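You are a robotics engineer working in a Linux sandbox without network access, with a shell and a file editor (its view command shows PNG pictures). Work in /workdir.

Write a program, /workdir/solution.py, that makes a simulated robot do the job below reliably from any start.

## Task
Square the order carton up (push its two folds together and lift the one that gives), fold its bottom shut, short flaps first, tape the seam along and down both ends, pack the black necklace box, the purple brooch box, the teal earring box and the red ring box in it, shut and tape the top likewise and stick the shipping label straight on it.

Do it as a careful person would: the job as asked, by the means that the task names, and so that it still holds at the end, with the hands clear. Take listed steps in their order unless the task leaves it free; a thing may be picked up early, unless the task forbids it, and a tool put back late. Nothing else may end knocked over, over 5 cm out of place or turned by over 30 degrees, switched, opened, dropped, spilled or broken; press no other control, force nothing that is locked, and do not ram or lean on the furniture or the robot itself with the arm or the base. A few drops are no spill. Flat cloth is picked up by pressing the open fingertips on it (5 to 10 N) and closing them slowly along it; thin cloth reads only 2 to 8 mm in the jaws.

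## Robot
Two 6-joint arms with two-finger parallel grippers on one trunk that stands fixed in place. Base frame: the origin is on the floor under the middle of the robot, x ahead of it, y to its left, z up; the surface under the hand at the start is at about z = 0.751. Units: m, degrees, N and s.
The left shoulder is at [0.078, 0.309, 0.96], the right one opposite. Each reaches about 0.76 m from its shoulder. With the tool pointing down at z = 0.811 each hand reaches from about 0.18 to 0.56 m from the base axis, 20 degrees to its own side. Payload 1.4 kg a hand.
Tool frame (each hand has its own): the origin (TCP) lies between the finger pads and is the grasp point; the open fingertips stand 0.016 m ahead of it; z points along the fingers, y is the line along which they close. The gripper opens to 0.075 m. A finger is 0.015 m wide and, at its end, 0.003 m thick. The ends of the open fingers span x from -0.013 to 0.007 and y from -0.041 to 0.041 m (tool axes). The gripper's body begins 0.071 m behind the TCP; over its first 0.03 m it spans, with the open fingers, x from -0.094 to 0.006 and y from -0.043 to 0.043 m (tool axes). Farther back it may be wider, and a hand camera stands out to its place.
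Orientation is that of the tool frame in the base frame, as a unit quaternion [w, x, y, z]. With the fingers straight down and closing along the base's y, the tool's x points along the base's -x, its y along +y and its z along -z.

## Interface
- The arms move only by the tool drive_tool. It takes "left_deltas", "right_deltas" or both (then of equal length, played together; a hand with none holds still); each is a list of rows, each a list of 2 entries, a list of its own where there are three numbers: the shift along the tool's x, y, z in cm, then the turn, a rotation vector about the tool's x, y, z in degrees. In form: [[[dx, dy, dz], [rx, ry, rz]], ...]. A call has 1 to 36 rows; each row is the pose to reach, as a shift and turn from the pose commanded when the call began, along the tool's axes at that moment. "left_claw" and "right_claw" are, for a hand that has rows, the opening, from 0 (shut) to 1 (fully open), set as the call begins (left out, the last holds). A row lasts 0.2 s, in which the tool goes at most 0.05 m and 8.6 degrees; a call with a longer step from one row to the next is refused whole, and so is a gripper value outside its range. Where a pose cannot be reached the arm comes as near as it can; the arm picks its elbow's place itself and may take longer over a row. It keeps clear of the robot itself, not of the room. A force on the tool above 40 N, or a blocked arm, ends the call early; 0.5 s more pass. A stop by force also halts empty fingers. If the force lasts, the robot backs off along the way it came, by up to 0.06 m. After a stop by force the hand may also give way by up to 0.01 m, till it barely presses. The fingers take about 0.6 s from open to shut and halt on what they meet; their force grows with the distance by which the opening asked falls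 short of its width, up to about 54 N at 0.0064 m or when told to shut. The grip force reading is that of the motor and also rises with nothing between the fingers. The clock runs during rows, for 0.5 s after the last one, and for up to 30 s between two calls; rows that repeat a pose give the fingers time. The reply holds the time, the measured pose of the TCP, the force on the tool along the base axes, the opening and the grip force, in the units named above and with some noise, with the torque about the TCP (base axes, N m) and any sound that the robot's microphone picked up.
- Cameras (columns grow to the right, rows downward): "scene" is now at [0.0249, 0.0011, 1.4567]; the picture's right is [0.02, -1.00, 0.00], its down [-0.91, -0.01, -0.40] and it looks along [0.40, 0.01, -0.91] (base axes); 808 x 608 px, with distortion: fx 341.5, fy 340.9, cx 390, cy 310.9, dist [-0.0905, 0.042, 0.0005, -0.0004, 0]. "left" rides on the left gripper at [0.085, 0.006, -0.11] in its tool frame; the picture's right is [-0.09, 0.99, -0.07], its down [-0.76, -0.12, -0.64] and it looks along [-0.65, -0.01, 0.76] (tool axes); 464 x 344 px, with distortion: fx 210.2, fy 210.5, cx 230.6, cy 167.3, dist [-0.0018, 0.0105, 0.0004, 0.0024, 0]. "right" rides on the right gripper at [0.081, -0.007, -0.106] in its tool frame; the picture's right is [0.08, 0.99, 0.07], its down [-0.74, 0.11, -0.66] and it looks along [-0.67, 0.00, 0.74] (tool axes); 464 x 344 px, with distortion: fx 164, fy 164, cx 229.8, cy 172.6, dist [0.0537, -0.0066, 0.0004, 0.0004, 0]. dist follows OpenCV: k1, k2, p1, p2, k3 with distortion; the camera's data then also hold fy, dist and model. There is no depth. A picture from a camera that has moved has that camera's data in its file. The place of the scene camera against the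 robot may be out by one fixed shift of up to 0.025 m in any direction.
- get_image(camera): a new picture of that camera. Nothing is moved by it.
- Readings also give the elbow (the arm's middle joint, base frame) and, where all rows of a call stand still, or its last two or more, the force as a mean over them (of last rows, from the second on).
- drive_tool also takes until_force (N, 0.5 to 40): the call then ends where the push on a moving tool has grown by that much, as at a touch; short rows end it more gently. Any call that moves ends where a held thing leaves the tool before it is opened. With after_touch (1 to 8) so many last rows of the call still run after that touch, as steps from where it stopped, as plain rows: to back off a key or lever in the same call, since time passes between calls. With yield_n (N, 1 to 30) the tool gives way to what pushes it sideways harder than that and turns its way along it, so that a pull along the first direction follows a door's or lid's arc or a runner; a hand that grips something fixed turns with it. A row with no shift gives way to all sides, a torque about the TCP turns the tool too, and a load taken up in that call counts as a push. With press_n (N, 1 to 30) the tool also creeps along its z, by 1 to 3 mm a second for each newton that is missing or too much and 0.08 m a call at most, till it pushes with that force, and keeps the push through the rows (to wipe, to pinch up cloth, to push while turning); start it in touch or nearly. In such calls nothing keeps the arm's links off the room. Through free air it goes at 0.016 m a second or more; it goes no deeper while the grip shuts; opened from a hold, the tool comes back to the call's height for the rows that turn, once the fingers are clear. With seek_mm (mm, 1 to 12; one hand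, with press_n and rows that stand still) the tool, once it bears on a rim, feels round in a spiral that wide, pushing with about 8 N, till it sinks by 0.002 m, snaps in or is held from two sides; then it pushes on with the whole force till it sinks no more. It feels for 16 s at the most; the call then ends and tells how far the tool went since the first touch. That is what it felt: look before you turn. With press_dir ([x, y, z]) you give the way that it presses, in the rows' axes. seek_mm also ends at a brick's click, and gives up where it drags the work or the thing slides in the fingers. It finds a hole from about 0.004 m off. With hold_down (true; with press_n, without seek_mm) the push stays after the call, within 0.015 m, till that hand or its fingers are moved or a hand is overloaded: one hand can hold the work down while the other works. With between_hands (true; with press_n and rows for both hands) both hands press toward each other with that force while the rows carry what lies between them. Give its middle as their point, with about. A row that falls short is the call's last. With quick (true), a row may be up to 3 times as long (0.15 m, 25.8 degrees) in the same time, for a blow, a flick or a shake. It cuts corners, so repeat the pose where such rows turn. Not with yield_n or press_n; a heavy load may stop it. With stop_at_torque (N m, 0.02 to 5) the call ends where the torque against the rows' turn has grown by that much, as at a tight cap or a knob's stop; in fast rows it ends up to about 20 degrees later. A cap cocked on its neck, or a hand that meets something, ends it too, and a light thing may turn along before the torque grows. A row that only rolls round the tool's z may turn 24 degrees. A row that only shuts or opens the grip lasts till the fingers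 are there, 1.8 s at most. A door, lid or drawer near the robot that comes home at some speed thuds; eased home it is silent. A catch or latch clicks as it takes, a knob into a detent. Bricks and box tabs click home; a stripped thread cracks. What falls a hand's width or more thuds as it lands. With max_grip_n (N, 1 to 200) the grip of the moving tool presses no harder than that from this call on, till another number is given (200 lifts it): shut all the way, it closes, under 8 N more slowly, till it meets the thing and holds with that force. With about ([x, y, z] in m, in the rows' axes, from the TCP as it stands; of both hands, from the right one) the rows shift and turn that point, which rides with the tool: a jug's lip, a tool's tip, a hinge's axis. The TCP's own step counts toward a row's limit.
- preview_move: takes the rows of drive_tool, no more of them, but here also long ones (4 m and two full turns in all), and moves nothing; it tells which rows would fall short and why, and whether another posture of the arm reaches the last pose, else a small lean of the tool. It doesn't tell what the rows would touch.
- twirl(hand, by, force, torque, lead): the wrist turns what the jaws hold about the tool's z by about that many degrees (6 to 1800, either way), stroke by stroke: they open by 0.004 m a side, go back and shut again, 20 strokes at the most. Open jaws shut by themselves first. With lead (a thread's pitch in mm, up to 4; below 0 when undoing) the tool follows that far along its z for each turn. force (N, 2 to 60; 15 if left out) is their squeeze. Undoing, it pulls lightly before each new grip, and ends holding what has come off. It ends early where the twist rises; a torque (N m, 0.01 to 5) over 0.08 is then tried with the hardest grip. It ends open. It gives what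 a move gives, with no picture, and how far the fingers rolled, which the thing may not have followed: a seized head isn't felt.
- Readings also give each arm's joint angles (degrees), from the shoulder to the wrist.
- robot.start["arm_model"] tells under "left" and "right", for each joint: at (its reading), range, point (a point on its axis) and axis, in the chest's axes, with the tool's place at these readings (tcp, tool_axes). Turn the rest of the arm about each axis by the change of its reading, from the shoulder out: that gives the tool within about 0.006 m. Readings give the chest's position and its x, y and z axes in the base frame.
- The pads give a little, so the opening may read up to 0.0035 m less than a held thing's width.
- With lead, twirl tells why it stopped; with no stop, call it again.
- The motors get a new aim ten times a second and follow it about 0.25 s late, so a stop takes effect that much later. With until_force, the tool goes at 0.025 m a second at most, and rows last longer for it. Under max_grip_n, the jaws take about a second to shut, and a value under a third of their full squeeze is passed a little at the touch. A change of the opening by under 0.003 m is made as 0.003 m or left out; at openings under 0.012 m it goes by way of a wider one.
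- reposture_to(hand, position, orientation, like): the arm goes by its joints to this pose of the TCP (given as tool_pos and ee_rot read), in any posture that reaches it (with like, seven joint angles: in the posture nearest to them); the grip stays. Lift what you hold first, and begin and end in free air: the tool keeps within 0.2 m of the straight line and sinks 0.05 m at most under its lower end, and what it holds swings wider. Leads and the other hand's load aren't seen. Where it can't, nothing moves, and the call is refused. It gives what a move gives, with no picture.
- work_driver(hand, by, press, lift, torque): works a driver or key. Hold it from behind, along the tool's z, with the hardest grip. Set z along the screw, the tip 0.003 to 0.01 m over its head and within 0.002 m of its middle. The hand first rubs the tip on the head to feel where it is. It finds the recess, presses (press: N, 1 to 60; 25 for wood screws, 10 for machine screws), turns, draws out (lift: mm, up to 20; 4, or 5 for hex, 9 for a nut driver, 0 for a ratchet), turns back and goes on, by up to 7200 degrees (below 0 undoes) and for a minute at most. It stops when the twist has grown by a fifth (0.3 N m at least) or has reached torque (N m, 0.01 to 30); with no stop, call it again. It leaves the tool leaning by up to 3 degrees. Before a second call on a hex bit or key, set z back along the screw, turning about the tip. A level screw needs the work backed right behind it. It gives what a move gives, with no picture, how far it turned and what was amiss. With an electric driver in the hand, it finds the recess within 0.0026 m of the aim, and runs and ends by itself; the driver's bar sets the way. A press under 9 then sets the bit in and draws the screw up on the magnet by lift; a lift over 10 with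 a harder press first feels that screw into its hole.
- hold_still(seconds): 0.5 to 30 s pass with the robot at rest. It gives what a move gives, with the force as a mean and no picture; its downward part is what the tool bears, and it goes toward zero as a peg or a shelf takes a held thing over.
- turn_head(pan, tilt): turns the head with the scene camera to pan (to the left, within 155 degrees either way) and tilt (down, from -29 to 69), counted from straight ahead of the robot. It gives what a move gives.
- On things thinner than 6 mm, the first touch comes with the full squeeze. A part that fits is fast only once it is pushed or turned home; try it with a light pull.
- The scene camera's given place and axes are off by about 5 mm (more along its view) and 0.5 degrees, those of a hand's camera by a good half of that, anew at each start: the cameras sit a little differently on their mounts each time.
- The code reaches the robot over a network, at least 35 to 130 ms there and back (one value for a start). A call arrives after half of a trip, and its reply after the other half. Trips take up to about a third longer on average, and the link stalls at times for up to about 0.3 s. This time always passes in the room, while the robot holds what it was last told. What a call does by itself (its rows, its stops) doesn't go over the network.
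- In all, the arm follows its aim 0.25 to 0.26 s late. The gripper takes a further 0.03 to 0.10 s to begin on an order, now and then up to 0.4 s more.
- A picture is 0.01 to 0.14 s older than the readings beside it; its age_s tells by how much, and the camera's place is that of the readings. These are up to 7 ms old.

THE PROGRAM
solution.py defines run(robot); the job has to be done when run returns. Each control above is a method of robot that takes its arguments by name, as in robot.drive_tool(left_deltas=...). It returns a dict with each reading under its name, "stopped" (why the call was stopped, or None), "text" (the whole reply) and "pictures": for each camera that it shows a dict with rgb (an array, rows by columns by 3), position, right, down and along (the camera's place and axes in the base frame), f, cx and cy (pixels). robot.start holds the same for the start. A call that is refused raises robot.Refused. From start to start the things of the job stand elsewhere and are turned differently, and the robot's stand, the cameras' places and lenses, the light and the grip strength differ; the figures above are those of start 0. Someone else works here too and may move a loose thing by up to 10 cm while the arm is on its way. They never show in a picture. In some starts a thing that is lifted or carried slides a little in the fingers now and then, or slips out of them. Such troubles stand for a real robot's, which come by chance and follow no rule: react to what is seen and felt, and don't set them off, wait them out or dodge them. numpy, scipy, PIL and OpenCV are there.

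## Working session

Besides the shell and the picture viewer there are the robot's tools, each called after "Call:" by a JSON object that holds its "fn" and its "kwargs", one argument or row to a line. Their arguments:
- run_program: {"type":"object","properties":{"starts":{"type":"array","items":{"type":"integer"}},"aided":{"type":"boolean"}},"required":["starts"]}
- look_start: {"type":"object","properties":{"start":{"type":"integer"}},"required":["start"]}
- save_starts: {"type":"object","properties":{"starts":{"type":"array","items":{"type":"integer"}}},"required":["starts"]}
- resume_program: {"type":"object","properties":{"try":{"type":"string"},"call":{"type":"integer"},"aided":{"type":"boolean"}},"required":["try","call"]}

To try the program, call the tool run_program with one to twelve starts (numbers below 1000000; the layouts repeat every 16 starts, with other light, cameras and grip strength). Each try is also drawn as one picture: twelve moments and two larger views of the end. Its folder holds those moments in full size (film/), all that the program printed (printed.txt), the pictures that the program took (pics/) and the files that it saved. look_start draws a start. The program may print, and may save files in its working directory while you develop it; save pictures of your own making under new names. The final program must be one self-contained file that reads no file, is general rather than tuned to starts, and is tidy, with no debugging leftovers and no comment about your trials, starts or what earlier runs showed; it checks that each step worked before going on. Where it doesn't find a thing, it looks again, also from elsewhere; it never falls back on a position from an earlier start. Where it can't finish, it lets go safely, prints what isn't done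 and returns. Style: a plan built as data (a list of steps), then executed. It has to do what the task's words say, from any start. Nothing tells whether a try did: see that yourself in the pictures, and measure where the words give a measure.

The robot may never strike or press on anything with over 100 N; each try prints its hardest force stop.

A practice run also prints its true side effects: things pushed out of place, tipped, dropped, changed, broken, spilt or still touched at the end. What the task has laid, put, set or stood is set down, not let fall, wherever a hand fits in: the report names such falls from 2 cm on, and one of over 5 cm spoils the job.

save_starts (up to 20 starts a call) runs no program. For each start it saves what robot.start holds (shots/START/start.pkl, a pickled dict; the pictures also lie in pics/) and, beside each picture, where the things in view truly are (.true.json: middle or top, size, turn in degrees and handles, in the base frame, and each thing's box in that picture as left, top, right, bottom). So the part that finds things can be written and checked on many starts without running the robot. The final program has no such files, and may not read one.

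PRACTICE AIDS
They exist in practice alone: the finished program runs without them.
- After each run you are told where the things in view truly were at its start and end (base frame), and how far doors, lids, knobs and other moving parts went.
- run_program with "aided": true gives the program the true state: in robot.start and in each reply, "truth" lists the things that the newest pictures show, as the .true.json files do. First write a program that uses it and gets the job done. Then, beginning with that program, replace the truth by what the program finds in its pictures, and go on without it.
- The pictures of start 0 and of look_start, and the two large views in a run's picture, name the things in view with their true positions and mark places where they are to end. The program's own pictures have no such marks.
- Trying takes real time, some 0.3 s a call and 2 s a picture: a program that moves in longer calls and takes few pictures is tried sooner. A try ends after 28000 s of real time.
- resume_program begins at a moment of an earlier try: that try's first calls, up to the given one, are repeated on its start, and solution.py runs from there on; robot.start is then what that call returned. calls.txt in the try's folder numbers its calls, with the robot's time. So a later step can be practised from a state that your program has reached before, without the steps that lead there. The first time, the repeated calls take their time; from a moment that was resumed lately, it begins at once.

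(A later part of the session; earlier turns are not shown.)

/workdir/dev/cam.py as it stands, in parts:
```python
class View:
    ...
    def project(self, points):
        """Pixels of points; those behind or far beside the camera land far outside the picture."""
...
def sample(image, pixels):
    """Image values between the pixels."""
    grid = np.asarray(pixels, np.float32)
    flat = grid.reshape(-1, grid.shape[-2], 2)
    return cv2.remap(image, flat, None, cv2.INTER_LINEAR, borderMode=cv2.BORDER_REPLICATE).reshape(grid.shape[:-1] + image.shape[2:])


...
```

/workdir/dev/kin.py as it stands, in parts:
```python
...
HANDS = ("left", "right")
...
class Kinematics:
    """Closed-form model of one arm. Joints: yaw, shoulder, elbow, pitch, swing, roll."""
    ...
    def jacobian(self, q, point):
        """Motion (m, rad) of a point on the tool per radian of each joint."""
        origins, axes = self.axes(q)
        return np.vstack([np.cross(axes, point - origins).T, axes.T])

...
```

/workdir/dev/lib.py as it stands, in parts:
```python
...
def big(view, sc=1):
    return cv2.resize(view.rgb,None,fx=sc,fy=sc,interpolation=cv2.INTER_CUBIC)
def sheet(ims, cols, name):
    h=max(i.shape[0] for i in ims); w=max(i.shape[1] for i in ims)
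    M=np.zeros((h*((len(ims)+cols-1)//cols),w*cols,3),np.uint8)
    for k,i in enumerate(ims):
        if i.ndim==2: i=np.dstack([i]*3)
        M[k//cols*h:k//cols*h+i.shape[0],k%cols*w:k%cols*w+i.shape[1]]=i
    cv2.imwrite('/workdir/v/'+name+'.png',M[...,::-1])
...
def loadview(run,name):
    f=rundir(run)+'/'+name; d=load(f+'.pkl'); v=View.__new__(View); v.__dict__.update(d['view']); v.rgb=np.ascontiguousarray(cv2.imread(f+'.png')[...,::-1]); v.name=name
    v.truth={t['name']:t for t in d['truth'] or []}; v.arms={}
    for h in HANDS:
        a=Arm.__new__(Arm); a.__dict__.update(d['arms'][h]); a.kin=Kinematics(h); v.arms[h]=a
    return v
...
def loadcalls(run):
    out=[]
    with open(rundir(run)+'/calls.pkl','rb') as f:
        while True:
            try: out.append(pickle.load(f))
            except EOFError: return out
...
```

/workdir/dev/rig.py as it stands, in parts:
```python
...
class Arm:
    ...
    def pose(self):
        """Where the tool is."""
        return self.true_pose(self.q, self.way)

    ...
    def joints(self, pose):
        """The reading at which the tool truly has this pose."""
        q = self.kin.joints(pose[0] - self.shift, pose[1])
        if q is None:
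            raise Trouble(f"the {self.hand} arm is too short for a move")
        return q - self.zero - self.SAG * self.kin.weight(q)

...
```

```bash
cd /workdir; cat > /tmp/g.py <<'E'
import sys; sys.path.insert(0,'dev')
from lib import *
ims=[]
for n,ax,off in (('043l',0,[0,.0375,0]),('045l',0,[0,0,0]),('048l',1,[-.01,0,0]),('050l',1,[-.044,0,0])):
    v=loadview(8,n); p,R=v.arms['right'].pose
    a,b=np.meshgrid(np.arange(-.11,.11,.0005),np.arange(-.16,.03,.0005))
    P=p+R@off+a[...,None]*R[:,ax]+b[...,None]*R[:,2]
    im=sample(v.rgb,v.project(P)); im=(255*(im/255.)**.6).astype(np.uint8)
    for x in range(20,440,40):
        for y in range(0,380,40): cv2.circle(im,(x,y),3 if (x,y)==(220,320) else 1,(0,255,0),-1)
    ims.append(im)
ims+=[loadview(8,n).rgb[::-1,::-1][:,:440] for n in ('056r','057l')]+[loadview(8,n).rgb[100:480,180:620] for n in ('064s','068s')]
sheet(ims,4,'a')
E
python3 /tmp/g.py
```

```text
(no output)
```

View /workdir/v/a.png

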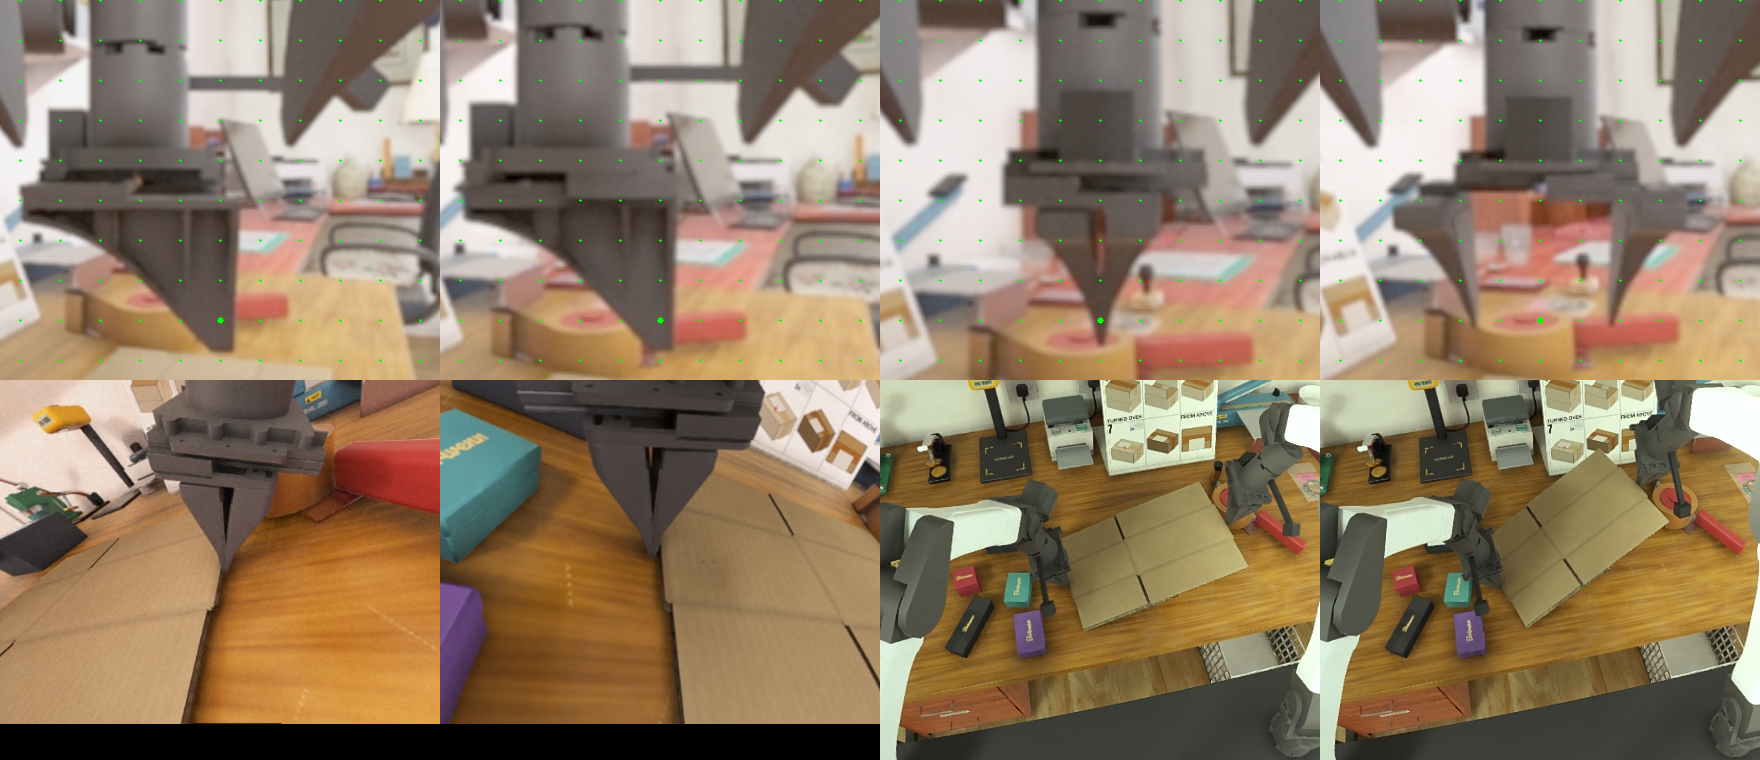

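```bash
cd /workdir
cat > /tmp/g.py <<'E'
import sys; sys.path.insert(0,'dev')
from lib import *
for c in loadcalls(8):
    if c['n'] in (58,61,63,65,67):
        for h in HANDS:
            k=Kinematics(h); a=c['arms'][h]; p,R=k.pose(a['q']); e=k.joints(*a['sent'])-a['q']
            tau=-k.jacobian(a['q'],p+R@[0,0,.012])[:3].T@a['force']
            print(c['n'],h[0],a['force'],c['reply'][h+'_torque'],e.round(1),tau.round(1),(tau/np.radians(e)).round(0))
ims=[big(loadview(8,n),5)[::-1,::-1][700:1400,800:1400] for n in ('056r','057l')]
sheet(ims,2,'a')
E
python3 /tmp/g.py
```

```text
58 l [-0.76  1.2   4.49] [0.14, 0.06, -0.02] [-0.1  1.6 -0.1 -0.7  0.5 -0.2] [-0.2  1.9  0.8 -0.1  0.2  0. ] [ 119.   68. -599.    4.   22.   -7.]
58 r [ 6.62 -4.7  -1.57] [-0.01, 0.04, 0.06] [ 0.6 -1.2  0.9 -0.4  0.4  0.7] [1.5 1.  2.5 1.9 0.5 0.2] [ 137.  -47.  152. -296.   63.   18.]
61 l [-0.74  1.62  4.86] [0.04, -0.07, 0.0] [-0.1  1.6 -0.1 -0.7  0.5 -0.2] [-0.4  2.   0.8 -0.1  0.2  0. ] [ 208.   73. -620.    7.   18.   -4.]
61 r [ 4.86 -4.62 -2.02] [0.0, -0.14, 0.04] [ 0.8 -0.8  0.2  1.8  1.   0.9] [1.6 0.3 1.6 1.5 0.6 0.2] [114. -17. 415.  48.  37.  15.]
63 l [-0.74  1.49  4.87] [-0.06, -0.02, -0.01] [-0.1  1.6 -0.1 -0.7  0.5 -0.2] [-0.3  2.1  0.8 -0.1  0.2  0. ] [ 182.   74. -642.    5.   20.   -6.]
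63 r [ 4.82 -9.6   0.6 ] [0.01, -0.12, 0.07] [ 2.5 -0.4  1.3  3.2  4.9  2.2] [3.8 1.1 2.3 1.7 1.4 0.4] [  87. -166.  106.   31.   16.   10.]
65 l [0.18 3.68 7.23] [0.0, 0.01, 0.1] [-0.8  1.7 -0.1 -1.9  0.3  0.3] [-1.5  3.1  1.3 -0.  -0.1 -0. ] [  106.   104. -1032.     1.   -11.    -6.]
65 r [  7.77 -17.62   6.64] [-0.14, -0.14, 0.08] [ 5.6  1.6  2.8  7.8 14.   4.6] [7.9 3.6 4.6 2.6 2.9 0.7] [ 81. 130.  95.  19.  12.   9.]
67 l [-1.87  6.4   8.55] [0.0, 0.07, 0.11] [-1.4  1.9  0.1 -4.  -0.9 -0.1] [-1.9  3.   0.5 -0.8 -0.2 -0.1] [ 79.  91. 207.  11.  12.  68.]
67 r [  4.08 -20.41   8.31] [-0.11, -0.14, 0.09] [ 7.2  3.2  3.4 11.9 17.2  5.7] [10.   4.2  4.   1.8  3.5  0.9] [79. 76. 67.  8. 12.  9.]
```

View /workdir/v/a.png

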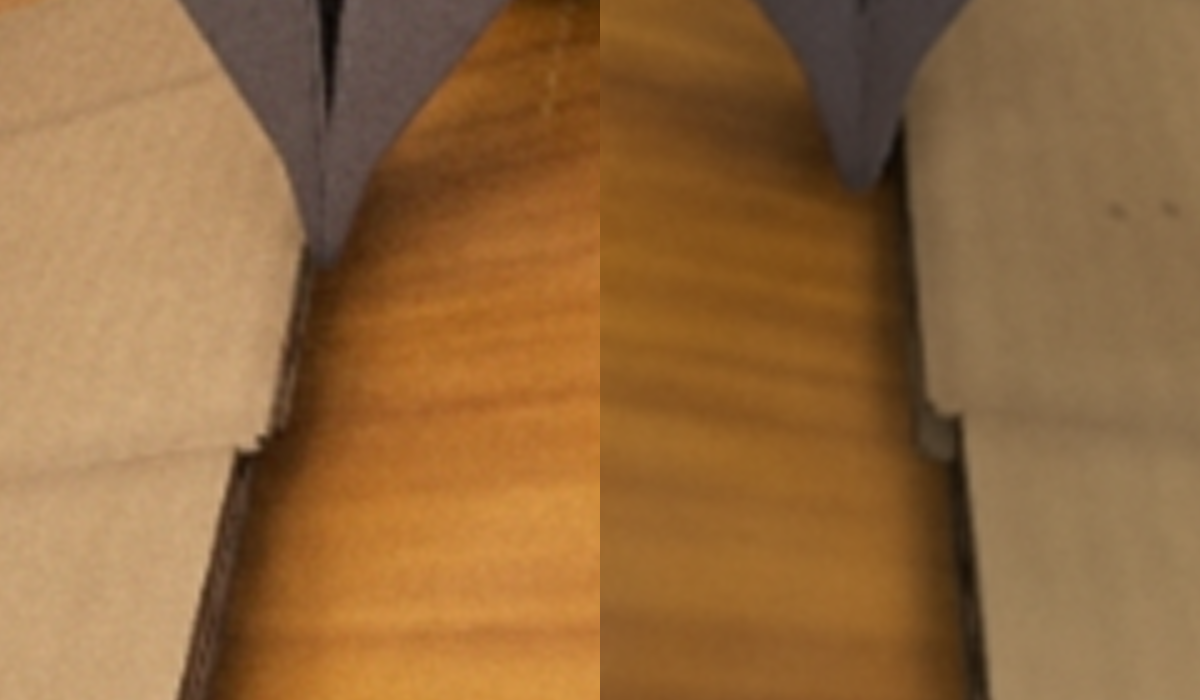

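```bash
cd /workdir && ls && wc -l dev/*.py && cat dev/kin.py dev/rig.py
```

```text
dev
lg
mk.sh
pics
runs
shots
solution.py
start0
v
   48 dev/ba.py
   35 dev/ba2.py
  115 dev/calib.py
  113 dev/cam.py
   65 dev/dbg.py
   54 dev/exp1.py
   32 dev/exp2.py
   27 dev/exp3.py
   36 dev/exp4.py
   35 dev/exp5.py
  131 dev/kin.py
   42 dev/lib.py
   17 dev/mont.py
   48 dev/ref.py
  221 dev/rig.py
   28 dev/tcal.py
 1047 total
import math

import cv2
import numpy as np
from scipy.sparse import csr_matrix
from scipy.spatial.transform import Rotation as Rot

X, Y, Z = np.eye(3)
HANDS = ("left", "right")
FULL_GAP = 0.075


def unit(v):
    v = np.asarray(v, float)
    return v / np.linalg.norm(v)


def turn(axis, deg):
    """Rotation matrix about an axis."""
    x, y, z = unit(axis)
    k = np.array([[0, -z, y], [z, 0, -x], [-y, x, 0]])
    a = math.radians(deg)
    return np.eye(3) + math.sin(a) * k + (1 - math.cos(a)) * k @ k


def frame(z, x=None, y=None):
    """Tool axes (as columns) from the fingers' direction and one more axis."""
    z = unit(z)
    if x is None:
        x = np.cross(y, z)
    x = unit(np.asarray(x, float) - np.dot(x, z) * z)
    return np.column_stack([x, np.cross(z, x), z])


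def from_quat(q):
    return Rot.from_quat([q[1], q[2], q[3], q[0]]).as_matrix()


def to_quat(R):
    x, y, z, w = Rot.from_matrix(R).as_quat()
    return [float(w), float(x), float(y), float(z)]


def rotvec(R):
    return np.degrees(Rot.from_matrix(R).as_rotvec())


def from_rotvec(v):
    return Rot.from_rotvec(np.radians(v)).as_matrix()


class Kinematics:
    """Closed-form model of one arm. Joints: yaw, shoulder, elbow, pitch, swing, roll."""

    UPPER, FORE, BEND = 0.264, math.hypot(0.245, 0.06), math.degrees(math.atan2(0.06, 0.245))
    OUT, WRIST, TOOL = 0.02, 0.074, np.array([0.044, 0.0, 0.1663])
    R0 = np.array([[0.0, 0, 1], [0, 1, 0], [-1, 0, 0]])
    LOW = np.array([-148.0, -88, 2, -88, -88, -118])
    HIGH = np.array([148.0, 118, 175, 88, 88, 118])
    MASS = np.array([0.0, 1.2, 0.85, 0.45, 0.35, 0.55])

    def __init__(self, hand):
        self.side = 1 if hand == "left" else -1
        self.base = np.array([0.06, 0.3 * self.side, 0.96])

    def from_reading(self, j):
        s = self.side
        return np.array([-s * j[0], j[1], j[3], j[4], s * (j[5] - 90), -s * j[6]])

    def links(self, q):
        """Shoulder, elbow, pitch joint, wrist centre, TCP and the tool's axes."""
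        A = turn(Z, q[0])
        shoulder = self.base + A[:, 0] * self.OUT
        elbow = shoulder + A @ turn(Y, q[1])[:, 2] * self.UPPER
        pitch = elbow + A @ turn(Y, q[1] + q[2] - self.BEND)[:, 2] * self.FORE
        B = A @ turn(Y, q[1] + q[2] - 90 + q[3])
        wrist = pitch + B[:, 0] * self.WRIST
        R = B @ turn(Z, q[4]) @ turn(X, q[5]) @ self.R0
        return shoulder, elbow, pitch, wrist, wrist + R @ self.TOOL, R

    def pose(self, q):
        return self.links(q)[4:]

    def joints(self, p, R):
        """Joint angles for a pose, or None where the arm is too short."""
        w = p - R @ self.TOOL - self.base
        yaw = math.atan2(w[1], w[0])
        c, s = math.cos(yaw), math.sin(yaw)
        M = np.array([[c, s, 0], [-s, c, 0], [0, 0, 1]]) @ R @ self.R0.T
        swing = math.asin(max(-1, min(1, M[1, 0])))
        phi = math.atan2(-M[2, 0], M[0, 0])
        roll = math.atan2(-M[1, 2], M[1, 1])
        r = math.hypot(w[0], w[1]) - self.OUT - self.WRIST * math.cos(phi)
        h = w[2] + self.WRIST * math.sin(phi)
        k = (r * r + h * h - self.UPPER ** 2 - self.FORE ** 2) / (2 * self.UPPER * self.FORE)
        if abs(k) >= 1:
            return None
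        e = math.acos(k)
        shoulder = math.atan2(r, h) - math.atan2(self.FORE * math.sin(e), self.UPPER + self.FORE * k)
        q = np.degrees([yaw, shoulder, e, phi, swing, roll])
        q[2] += self.BEND
        q[3] = (q[3] - q[1] - q[2] + 270) % 360 - 180
        return q

    def margin(self, p, R, zero=0.0):
        """Degrees that the tightest joint has to spare; below zero the pose is out of reach."""
        q = self.joints(p, R)
        if q is None:
            return -90.0
        q = q - zero
        return float(min((q - self.LOW).min(), (self.HIGH - q).min(), (q[2] - self.BEND) / 2))

    def axes(self, q):
        """A point on each joint's axis, and its direction."""
        shoulder, elbow, pitch, wrist, _, R = self.links(q)
        across = turn(Z, q[0])[:, 1]
        return (np.array([self.base, shoulder, elbow, pitch, wrist, wrist]),
                np.array([Z, across, across, across, np.cross(wrist - pitch, across) / self.WRIST, R[:, 2]]))

    def jacobian(self, q, point):
        """Motion (m, rad) of a point on the tool per radian of each joint."""
        origins, axes = self.axes(q)
        return np.vstack([np.cross(axes, point - origins).T, axes.T])

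    def weight(self, q):
        """Rough torque of the arm's own weight about each joint."""
        origins, axes = self.axes(q)
        middles = np.vstack([origins[:1], (origins[1:4] + origins[2:5]) / 2, origins[5] + np.outer([0.03, 0.08], axes[5])])
        carried = np.cumsum(self.MASS[::-1])[::-1, None]
        moment = np.cumsum((self.MASS[:, None] * middles)[::-1], 0)[::-1] - carried * origins
        return 9.81 * (axes[:, 1] * moment[:, 0] - axes[:, 0] * moment[:, 1])


class Trouble(Exception):
    """A step cannot go on."""


def blend(a, b, s):
    return a[0] + s * (b[0] - a[0]), from_rotvec(s * rotvec(b[1] @ a[1].T)) @ a[1]


def apart(a, b):
    return np.linalg.norm(a[0] - b[0]), math.degrees(math.acos(min(1, (np.sum(a[1] * b[1]) - 1) / 2)))


class Arm:
    """One arm: its readings, what they mean in the room, and what to command to get somewhere.

    The joints have zero errors, sag and play (so the tool is not where it is read), and they
    stick (so the reading trails the command). Both are taken out here.
    """

    USUAL = np.array([0.0, 10, 95, 75, 0, 0])
    SAG = np.array([0.0, 0.045, 0.04, 0.5, 0.45, 0.0])
    PLAY = np.array([0.14, 0.03, 0.03, 0.03, 0.05, 0.05])
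    STICK = np.array([0.24, 0.2, 0.21, 0.33, 0.36, 0.42])
    STICK_PER_NM = np.array([0.0, 0.066, 0.07, 0.1, 0.5, 0.0])

    def __init__(self, hand, start):
        self.hand = hand
        self.kin = Kinematics(hand)
        self.zero, self.shift = np.zeros(6), np.zeros(3)
        self.stick = np.ones(6)
        self.way = np.zeros(6)
        self.read(start)
        model = start.get("arm_model")
        self.want = self.kin.from_reading(model[hand]["at"]) if model else self.q
        self.sent = self.kin.pose(self.want)
        self.claw = self.gap / FULL_GAP

    def read(self, reply):
        h = self.hand
        self.q = self.kin.from_reading(reply[h + "_joint angles"])
        self.force = np.array(reply.get(h + "_mean force", reply[h + "_wrist_force"]), float)
        self.gap = reply[h + "_finger_gap"]

    def set_errors(self, zero, shift):
        """The joints' zero errors, and by how much the tool is misplaced in the usual posture."""
        self.zero = zero
        self.shift = shift + self.kin.pose(self.USUAL)[0] - self.kin.pose(self.USUAL + zero)[0]

    def true_pose(self, q, way):
        p, R = self.kin.pose(q + self.zero + self.SAG * self.kin.weight(q) - self.PLAY * way)
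        return p + self.shift, R

    @property
    def pose(self):
        """Where the tool is."""
        return self.true_pose(self.q, self.way)

    @property
    def aim(self):
        """Where the tool was told to be."""
        return self.true_pose(self.want, 0)

    def joints(self, pose):
        """The reading at which the tool truly has this pose."""
        q = self.kin.joints(pose[0] - self.shift, pose[1])
        if q is None:
            raise Trouble(f"the {self.hand} arm is too short for a move")
        return q - self.zero - self.SAG * self.kin.weight(q)

    def margin(self, pose):
        return self.kin.margin(pose[0] - self.shift, pose[1], self.zero)

    def lag(self, q):
        return self.stick * (self.STICK + self.STICK_PER_NM * np.abs(self.kin.weight(q)))

    def commands(self, path):
        """Poses to command so that the readings follow a path of joint angles."""
        poses = []
        for q in path:
            self.way = np.clip(self.way + (q - self.want) / 0.08, -1, 1)
            self.want = q
            lead = q + self.way * (self.lag(q) + self.PLAY)
            within = np.clip(lead, self.kin.LOW + 0.3, self.kin.HIGH - 0.3)
            if np.abs(within - lead).max() > 4:
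                raise Trouble(f"a joint of the {self.hand} arm would pass its end")
            poses.append(self.kin.pose(within))
        return poses


class Rig:
    """Moves of both arms, given as true poses in the base frame."""

    def __init__(self, robot):
        self.robot = robot
        self.arm = {h: Arm(h, robot.start) for h in HANDS}
        self.mount = {c: np.zeros(6) for c in ("scene",) + HANDS}
        self.reply = robot.start

    def take(self, reply):
        self.reply = reply
        for arm in self.arm.values():
            arm.read(reply)
        return reply

    def send(self, poses, claws, **options):
        """One call of drive_tool. Returns why it was stopped, or None."""
        for h, path in poses.items():
            p0, R0 = self.arm[h].sent
            options[h + "_deltas"] = [[(100 * R0.T @ (p - p0)).tolist(), rotvec(R0.T @ R).tolist()] for p, R in path]
            if h in claws:
                options[h + "_claw"] = self.arm[h].claw = float(np.clip(claws[h], 0, 1))
            if any(d > 0.049 or a > 8.5 for d, a in map(apart, [(p0, R0)] + path, path)):
                options["quick"] = True
        reply = self.take(self.robot.drive_tool(**options))
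        for h, path in poses.items():
            self.arm[h].sent = path[-1]
        after_call(self, options, reply)
        if reply["stopped"]:
            for h in poses:
                self.regain(h)
        return reply["stopped"]

    def regain(self, hand):
        """After a stop the commanded pose is unknown: command the present one afresh."""
        arm = self.arm[hand]
        arm.want, arm.way = arm.q, np.zeros(6)
        arm.sent = arm.kin.pose(arm.q)
        try:
            self.take(self.robot.reposture_to(hand=hand, position=arm.sent[0].tolist(), orientation=to_quat(arm.sent[1]),
                                              like=list(self.reply[hand + "_joint angles"])))
            after_call(self, {hand + "_deltas": 0}, self.reply)
        except self.robot.Refused as e:
            log("regain refused", e)

    def play(self, paths, claws=None, **options):
        """Follow lists of joint angles, one per row."""
        n = max(len(path) for path in paths.values())
        before = {h: (self.arm[h].want, self.arm[h].way) for h in paths}
        try:
            poses = {h: self.arm[h].commands(list(path) + [path[-1]] * (n - len(path))) for h, path in paths.items()}
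        except Trouble:
            for h, state in before.items():
                self.arm[h].want, self.arm[h].way = state
            raise
        for i in range(0, n, 36):
            stopped = self.send({h: path[i:i + 36] for h, path in poses.items()}, {} if i else claws or {}, **options)
            if stopped:
                return stopped
        return None

    def line(self, goals, step=0.025, claws=None, rest=0, spin=7.5, **options):
        """Straight moves through lists of poses; the hands pass their k-th poses together."""
        goals = {h: g if isinstance(g, list) else [g] for h, g in goals.items()}
        paths = {h: [] for h in goals}
        at = {h: self.arm[h].aim for h in goals}
        for k in range(max(len(g) for g in goals.values())):
            to = {h: g[min(k, len(g) - 1)] for h, g in goals.items()}
            spans = [apart(at[h], to[h]) for h in goals]
            n = max(1, *(math.ceil(max(d / step, a / spin) - 0.05) for d, a in spans))
            for h in goals:
                paths[h] += [self.arm[h].joints(blend(at[h], to[h], (i + 1) / n)) for i in range(n)]
            at = to
        return self.play({h: path + path[-1:] * rest for h, path in paths.items()}, claws, **options)

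    def swing(self, goals, claws=None, step=0.05, spin=16):
        """Moves through free air that are straight in the joints; goals are poses or joint angles."""
        goals = {h: g if isinstance(g, list) else [g] for h, g in goals.items()}
        paths = {h: [self.arm[h].want] for h in goals}
        for k in range(max(len(g) for g in goals.values())):
            to = {h: g[min(k, len(g) - 1)] for h, g in goals.items()}
            to = {h: self.arm[h].joints(g) if isinstance(g, tuple) else g for h, g in to.items()}
            n = 1
            for h in goals:
                poses = [self.arm[h].kin.pose(q) for q in np.linspace(paths[h][-1], to[h], 7)]
                n = max(n, *(math.ceil(6 * max(d / step, a / spin)) for d, a in map(apart, poses, poses[1:])))
            for h in goals:
                paths[h] += list(np.linspace(paths[h][-1], to[h], n + 1)[1:])
        return self.play({h: path[1:] for h, path in paths.items()}, claws)

    def settle(self, *hands, within=0.0012, tries=2):
        """In free air, take out what sticking joints have left of the last move."""
        for _ in range(tries):
            poses = {}
            for h in hands:
                arm = self.arm[h]
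                miss = arm.want + arm.PLAY * arm.way - arm.q
                if np.linalg.norm(arm.kin.pose(arm.q + miss)[0] - arm.kin.pose(arm.q)[0]) > within:
                    lag, lead = arm.lag(arm.q), arm.kin.joints(*arm.sent) - arm.q
                    moving = np.abs(miss) > 0.08
                    way = np.sign(miss)
                    lead = np.where(moving, miss + np.where(lead * way > 0.6 * lag, lead, 0.85 * way * lag), lead)
                    poses[h] = [arm.kin.pose(np.clip(arm.q + np.clip(lead, -2.5, 2.5), arm.kin.LOW + 0.3, arm.kin.HIGH - 0.3))]
            if not poses or self.send(poses, {}):
                return

    def grip(self, claws, rows=1, **options):
        return self.send({h: [self.arm[h].sent] * rows for h in claws}, claws, **options)

    def look(self, camera):
        """A picture, with the camera's place put right."""
        reply = self.robot.get_image(camera=camera)
        view = View(reply["pictures"][camera])
        view.camera = camera
        if camera in HANDS:
            view.reading = self.arm[camera].q, self.arm[camera].way
        self.correct(view)
        after_look(self, view, reply)
        return view

    def correct(self, view):
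        p, R = view.given
        slip = self.mount[view.camera]
        p, R = p + R @ slip[:3], R @ from_rotvec(slip[3:])
        if view.camera in HANDS:
            arm, (q, way) = self.arm[view.camera], view.reading
            (p0, R0), (p1, R1) = arm.kin.pose(q), arm.true_pose(q, way)
            p, R = p1 + R1 @ R0.T @ (p - p0), R1 @ R0.T @ R
            view.tool = p1, R1
        view.p, view.R = p, R
```

```bash
cd /workdir && cat dev/dbg.py dev/exp5.py dev/lib.py && cat mk.sh lg
```

```text
import os, pickle, time, json
np.set_printoptions(precision=3, suppress=True, linewidth=200)
_LOG = open('log.txt', 'w') if '/runs/' in os.getcwd() else None
_CALLS = []
TRUTH = {}
_N = [0, 0]
def log(*a):
    print(*a, file=_LOG, flush=True)
def note_truth(reply):
    for t in reply.get('truth') or []:
        TRUTH[t['name']] = t
_LAST = {}
def carton_state(reply):
    s = []
    for t in reply.get('truth') or []:
        n = t['name']
        if 'now' in t: w = '%s=%d' % (''.join(w[0] for w in n.split()[2:]) if 'back' not in n else 'k' + ''.join(w[0] for w in n.split()[3:]), t['now'])
        elif n == 'order carton': w = 'C%s y%g t%g' % (t['centre'], t['yaw'], t['tilt'])
        elif n in ('red tape gun', 'shipping label'): w = '%s%s y%g t%g' % (n.split()[-1], t['centre'], t['yaw'], t['tilt'])
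        else: continue
        if _LAST.get(n, w.split('=')[0] + '=0') != w: s.append(w.replace(', ', ','))
        _LAST[n] = w
    return ' '.join(sorted(s))
class Counted:
    def __init__(s, robot, n0=0): s._r = robot; s.start = robot.start; s.Refused = robot.Refused; _N[0] = n0
    def __getattr__(s, k):
        f = getattr(s._r, k)
        def g(**kw):
            _N[0] += 1
            return f(**kw)
        return g
def _i(v): return '[' + ' '.join('%d' % round(x) for x in v) + ']'
def after_call(rig, call, reply):
    note_truth(reply)
    _CALLS.append(dict(n=_N[0], call=call, reply={k: v for k, v in reply.items() if k != 'pictures'}, arms={h: dict(a.__dict__, kin=None) for h, a in rig.arm.items()}))
    with open('calls.pkl', 'ab') as f: pickle.dump(_CALLS[-1], f)
    s = '#%d t=%.0f' % (_N[0], reply['clock'])
    for h, a in rig.arm.items():
        if h + '_deltas' in call:
            s += ' %s%s e%s f%s g%.1f' % (h[0], _i(1000 * a.pose[0]), _i(1000 * (a.pose[0] - a.aim[0])), _i(a.force), 1000 * a.gap)
    extra = [l for l in reply['text'].split('\n') if not l.startswith(('left_', 'right_', 'clock', 'chest', 'head pan', 'left joints', 'right joints'))]
    log(s, ' / '.join(extra), carton_state(reply))
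def after_look(rig, view, reply):
    note_truth(reply)
    name = '%03d%s' % (_N[0], view.camera[0])
    cv2.imwrite(name + '.png', np.ascontiguousarray(view.rgb[..., ::-1]))
    pickle.dump(dict(view=dict(view.__dict__, rgb=None), truth=reply.get('truth'), arms={h: dict(a.__dict__, kin=None) for h, a in rig.arm.items()}), open(name + '.pkl', 'wb'))
    log('PIC', name, carton_state(reply))
def checkpoint(rig, name, **extra):
    pickle.dump(dict(n=_N[0], mount=rig.mount, arms={h: dict(a.__dict__, kin=None) for h, a in rig.arm.items()}, truth=TRUTH, extra=extra), open('ck%d.pk' % _N[0], 'wb'))
    log('CHECKPOINT', name, _N[0])
def restore(robot, run, n):
    import glob
    d = pickle.load(open(glob.glob('/workdir/runs/%03d_*/ck%d.pk' % (run, n))[0], 'rb'))
    r = Counted(robot, n)
    if 'left_joint angles' not in r.start: r.start = r.hold_still(seconds=0.5)
    rig = Rig(r); rig.mount = d['mount']; TRUTH.update(d['truth'])
    for h, a in rig.arm.items(): a.__dict__.update({k: v for k, v in d['arms'][h].items() if k != 'kin'})
    return rig, d['extra']
DOWN = frame(-Z, -X)
def lean(hand, p, pitch, roll=0):
    """tool leaning out in the arm's own plane"""
    d = np.array(p)[:2] - Kinematics(hand).base[:2]
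    return turn(Z, math.degrees(math.atan2(d[1], d[0]))) @ turn(Y, -pitch) @ DOWN @ turn(Z, roll)

def run(robot):
    g, ex = restore(robot, 7, 40); z0 = ex['z0']
    L, Rr = g.arm['left'], g.arm['right']
    RL = frame([0.35, -0.8, -0.5], x=-Z)
    g.swing({'left': (np.array([.37, .06, 1.0]), RL), 'right': (np.array([.40, -.1, .9]), turn(Z, 20) @ DOWN)})
    g.grip({'right': 1}); g.look('left')
    g.grip({'right': 0}); g.look('left')
    g.swing({'right': (np.array([.44, -.13, .9]), turn(Z, 110) @ DOWN)})
    g.grip({'right': 0}); g.look('left')
    g.grip({'right': 1}); g.look('left')
    T = TRUTH; off = np.array([-.0035, .0005, -.0025])
    C = np.array(T['order carton back wall']['pivot']) + off; Dp = np.array(T['order carton left wall']['pivot']) + off
    u = unit((C - Dp) * [1, 1, 0]); v = np.cross(Z, u)
    A = Dp - 0.145 * u; A[2] = z0; B = A + 0.21 * u
    RL = frame(-Z + 0.35 * u + 0.15 * v, x=-v); RR = frame(-Z - 0.5 * u + 0.15 * v, x=-v)
    tip = np.array([-0.003, 0, 0.016])
    pl = A - 0.012 * u; pr = B + 0.16 * u
    g.swing({'right': (pr + 0.12 * Z - RR @ tip, RR)}, claws={'right': 0.})
    g.swing({'left': (pl + 0.12 * Z - RL @ tip, RL)}, claws={'left': 0.})
    g.line({'left': (pl + 0.012 * Z - RL @ tip, RL), 'right': (pr + 0.012 * Z - RR @ tip, RR)}, step=0.015)
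    g.line({'left': (pl - 0.003 * Z - RL @ tip, RL), 'right': (pr + 0.002 * Z - RR @ tip, RR)}, step=0.005)
    g.line({'right': (Rr.aim[0] - 0.02 * u, Rr.aim[1])}, step=0.005, rest=2)
    checkpoint(g, 'at folds', z0=z0, u=u, v=v, A=A)
    g.look('right'); g.look('left')
    o = Rr.aim[0] - 0.145 * u
    g.line({'right': (Rr.aim[0] - 0.008 * u, Rr.aim[1])}, step=0.005, rest=2)
    for a0, a1 in ((0, 5), (5, 15), (15, 45), (45, 90), (90, 110)):
        g.line({'right': [(o + turn(-v, a) @ u * (0.137 - 0.012 * min(1, a / 60)), RR) for a in range(a0 + 5, a1 + 1, 5)]}, step=0.007, rest=2)
        g.look('scene')
    g.line({'right': [(o + turn(-v, a) @ u * 0.125, RR) for a in range(105, 30, -5)]}, step=0.012, rest=2)
    g.look('scene')
    r = g.robot.hold_still(seconds=5); log(carton_state(r))
    g.line({'left': (L.aim[0] + 0.1 * Z - 0.03 * u, L.aim[1]), 'right': (Rr.aim[0] + 0.04 * u, Rr.aim[1])})
    g.look('scene')
# offline helper: loads the dev pieces into one namespace
import os, pickle, json, glob, sys
for _f in open('/workdir/dev/parts.txt').read().split():
    exec(compile(open('/workdir/dev/'+_f).read(), '/workdir/dev/'+_f, 'exec'))
def draw(im, view, segs, col=(0,255,0), sc=1):
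    for a,b in segs:
        px=view.project(np.linspace(a,b,12))
        if np.abs(px).max()<3000: cv2.polylines(im,[np.round(((px+0.5)*sc-0.5)*16).astype(np.int32)],False,col,1,cv2.LINE_AA,4)
def big(view, sc=1):
    return cv2.resize(view.rgb,None,fx=sc,fy=sc,interpolation=cv2.INTER_CUBIC)
def sheet(ims, cols, name):
    h=max(i.shape[0] for i in ims); w=max(i.shape[1] for i in ims)
    M=np.zeros((h*((len(ims)+cols-1)//cols),w*cols,3),np.uint8)
    for k,i in enumerate(ims):
        if i.ndim==2: i=np.dstack([i]*3)
        M[k//cols*h:k//cols*h+i.shape[0],k%cols*w:k%cols*w+i.shape[1]]=i
    cv2.imwrite('/workdir/v/'+name+'.png',M[...,::-1])
def loop(P): return [(P[i],P[(i+1)%len(P)]) for i in range(len(P))]
def truth_of(s):
    d={}
    for k in (s%16,s%16+16):
      for c in ['scene','left','right']:
        for t in json.load(open(f'/workdir/shots/{k}/pics/000_{c}.true.json'))['things']: d[t['name']]=t
    return d
def load(f): return pickle.load(open(f,'rb'))
def rundir(n): return glob.glob('/workdir/runs/%03d_*'%n)[0]
def loadview(run,name):
    f=rundir(run)+'/'+name; d=load(f+'.pkl'); v=View.__new__(View); v.__dict__.update(d['view']); v.rgb=np.ascontiguousarray(cv2.imread(f+'.png')[...,::-1]); v.name=name
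    v.truth={t['name']:t for t in d['truth'] or []}; v.arms={}
    for h in HANDS:
        a=Arm.__new__(Arm); a.__dict__.update(d['arms'][h]); a.kin=Kinematics(h); v.arms[h]=a
    return v
def viewnames(run): return sorted((os.path.basename(f)[:-4] for f in glob.glob(rundir(run)+'/[0-9]*[lrs].pkl')),key=lambda s:int(s[:-1]))
def loadcalls(run):
    out=[]
    with open(rundir(run)+'/calls.pkl','rb') as f:
        while True:
            try: out.append(pickle.load(f))
            except EOFError: return out
class FakeRobot:
    class Refused(Exception): pass
    def __init__(s,n=0): s.start=load(f'/workdir/shots/{n}/start.pkl')
#!/bin/sh
cd /workdir/dev; cat $(cat parts.txt) > ../solution.py; cd ..; cat "$@" >> solution.py; python3 -c "import ast;ast.parse(open('solution.py').read())"
#!/bin/sh
d=$(ls -d /workdir/runs/*/ | tail -1); echo $d; cut -c1-${2:-260} $d/log.txt | tail -${1:-70}
```

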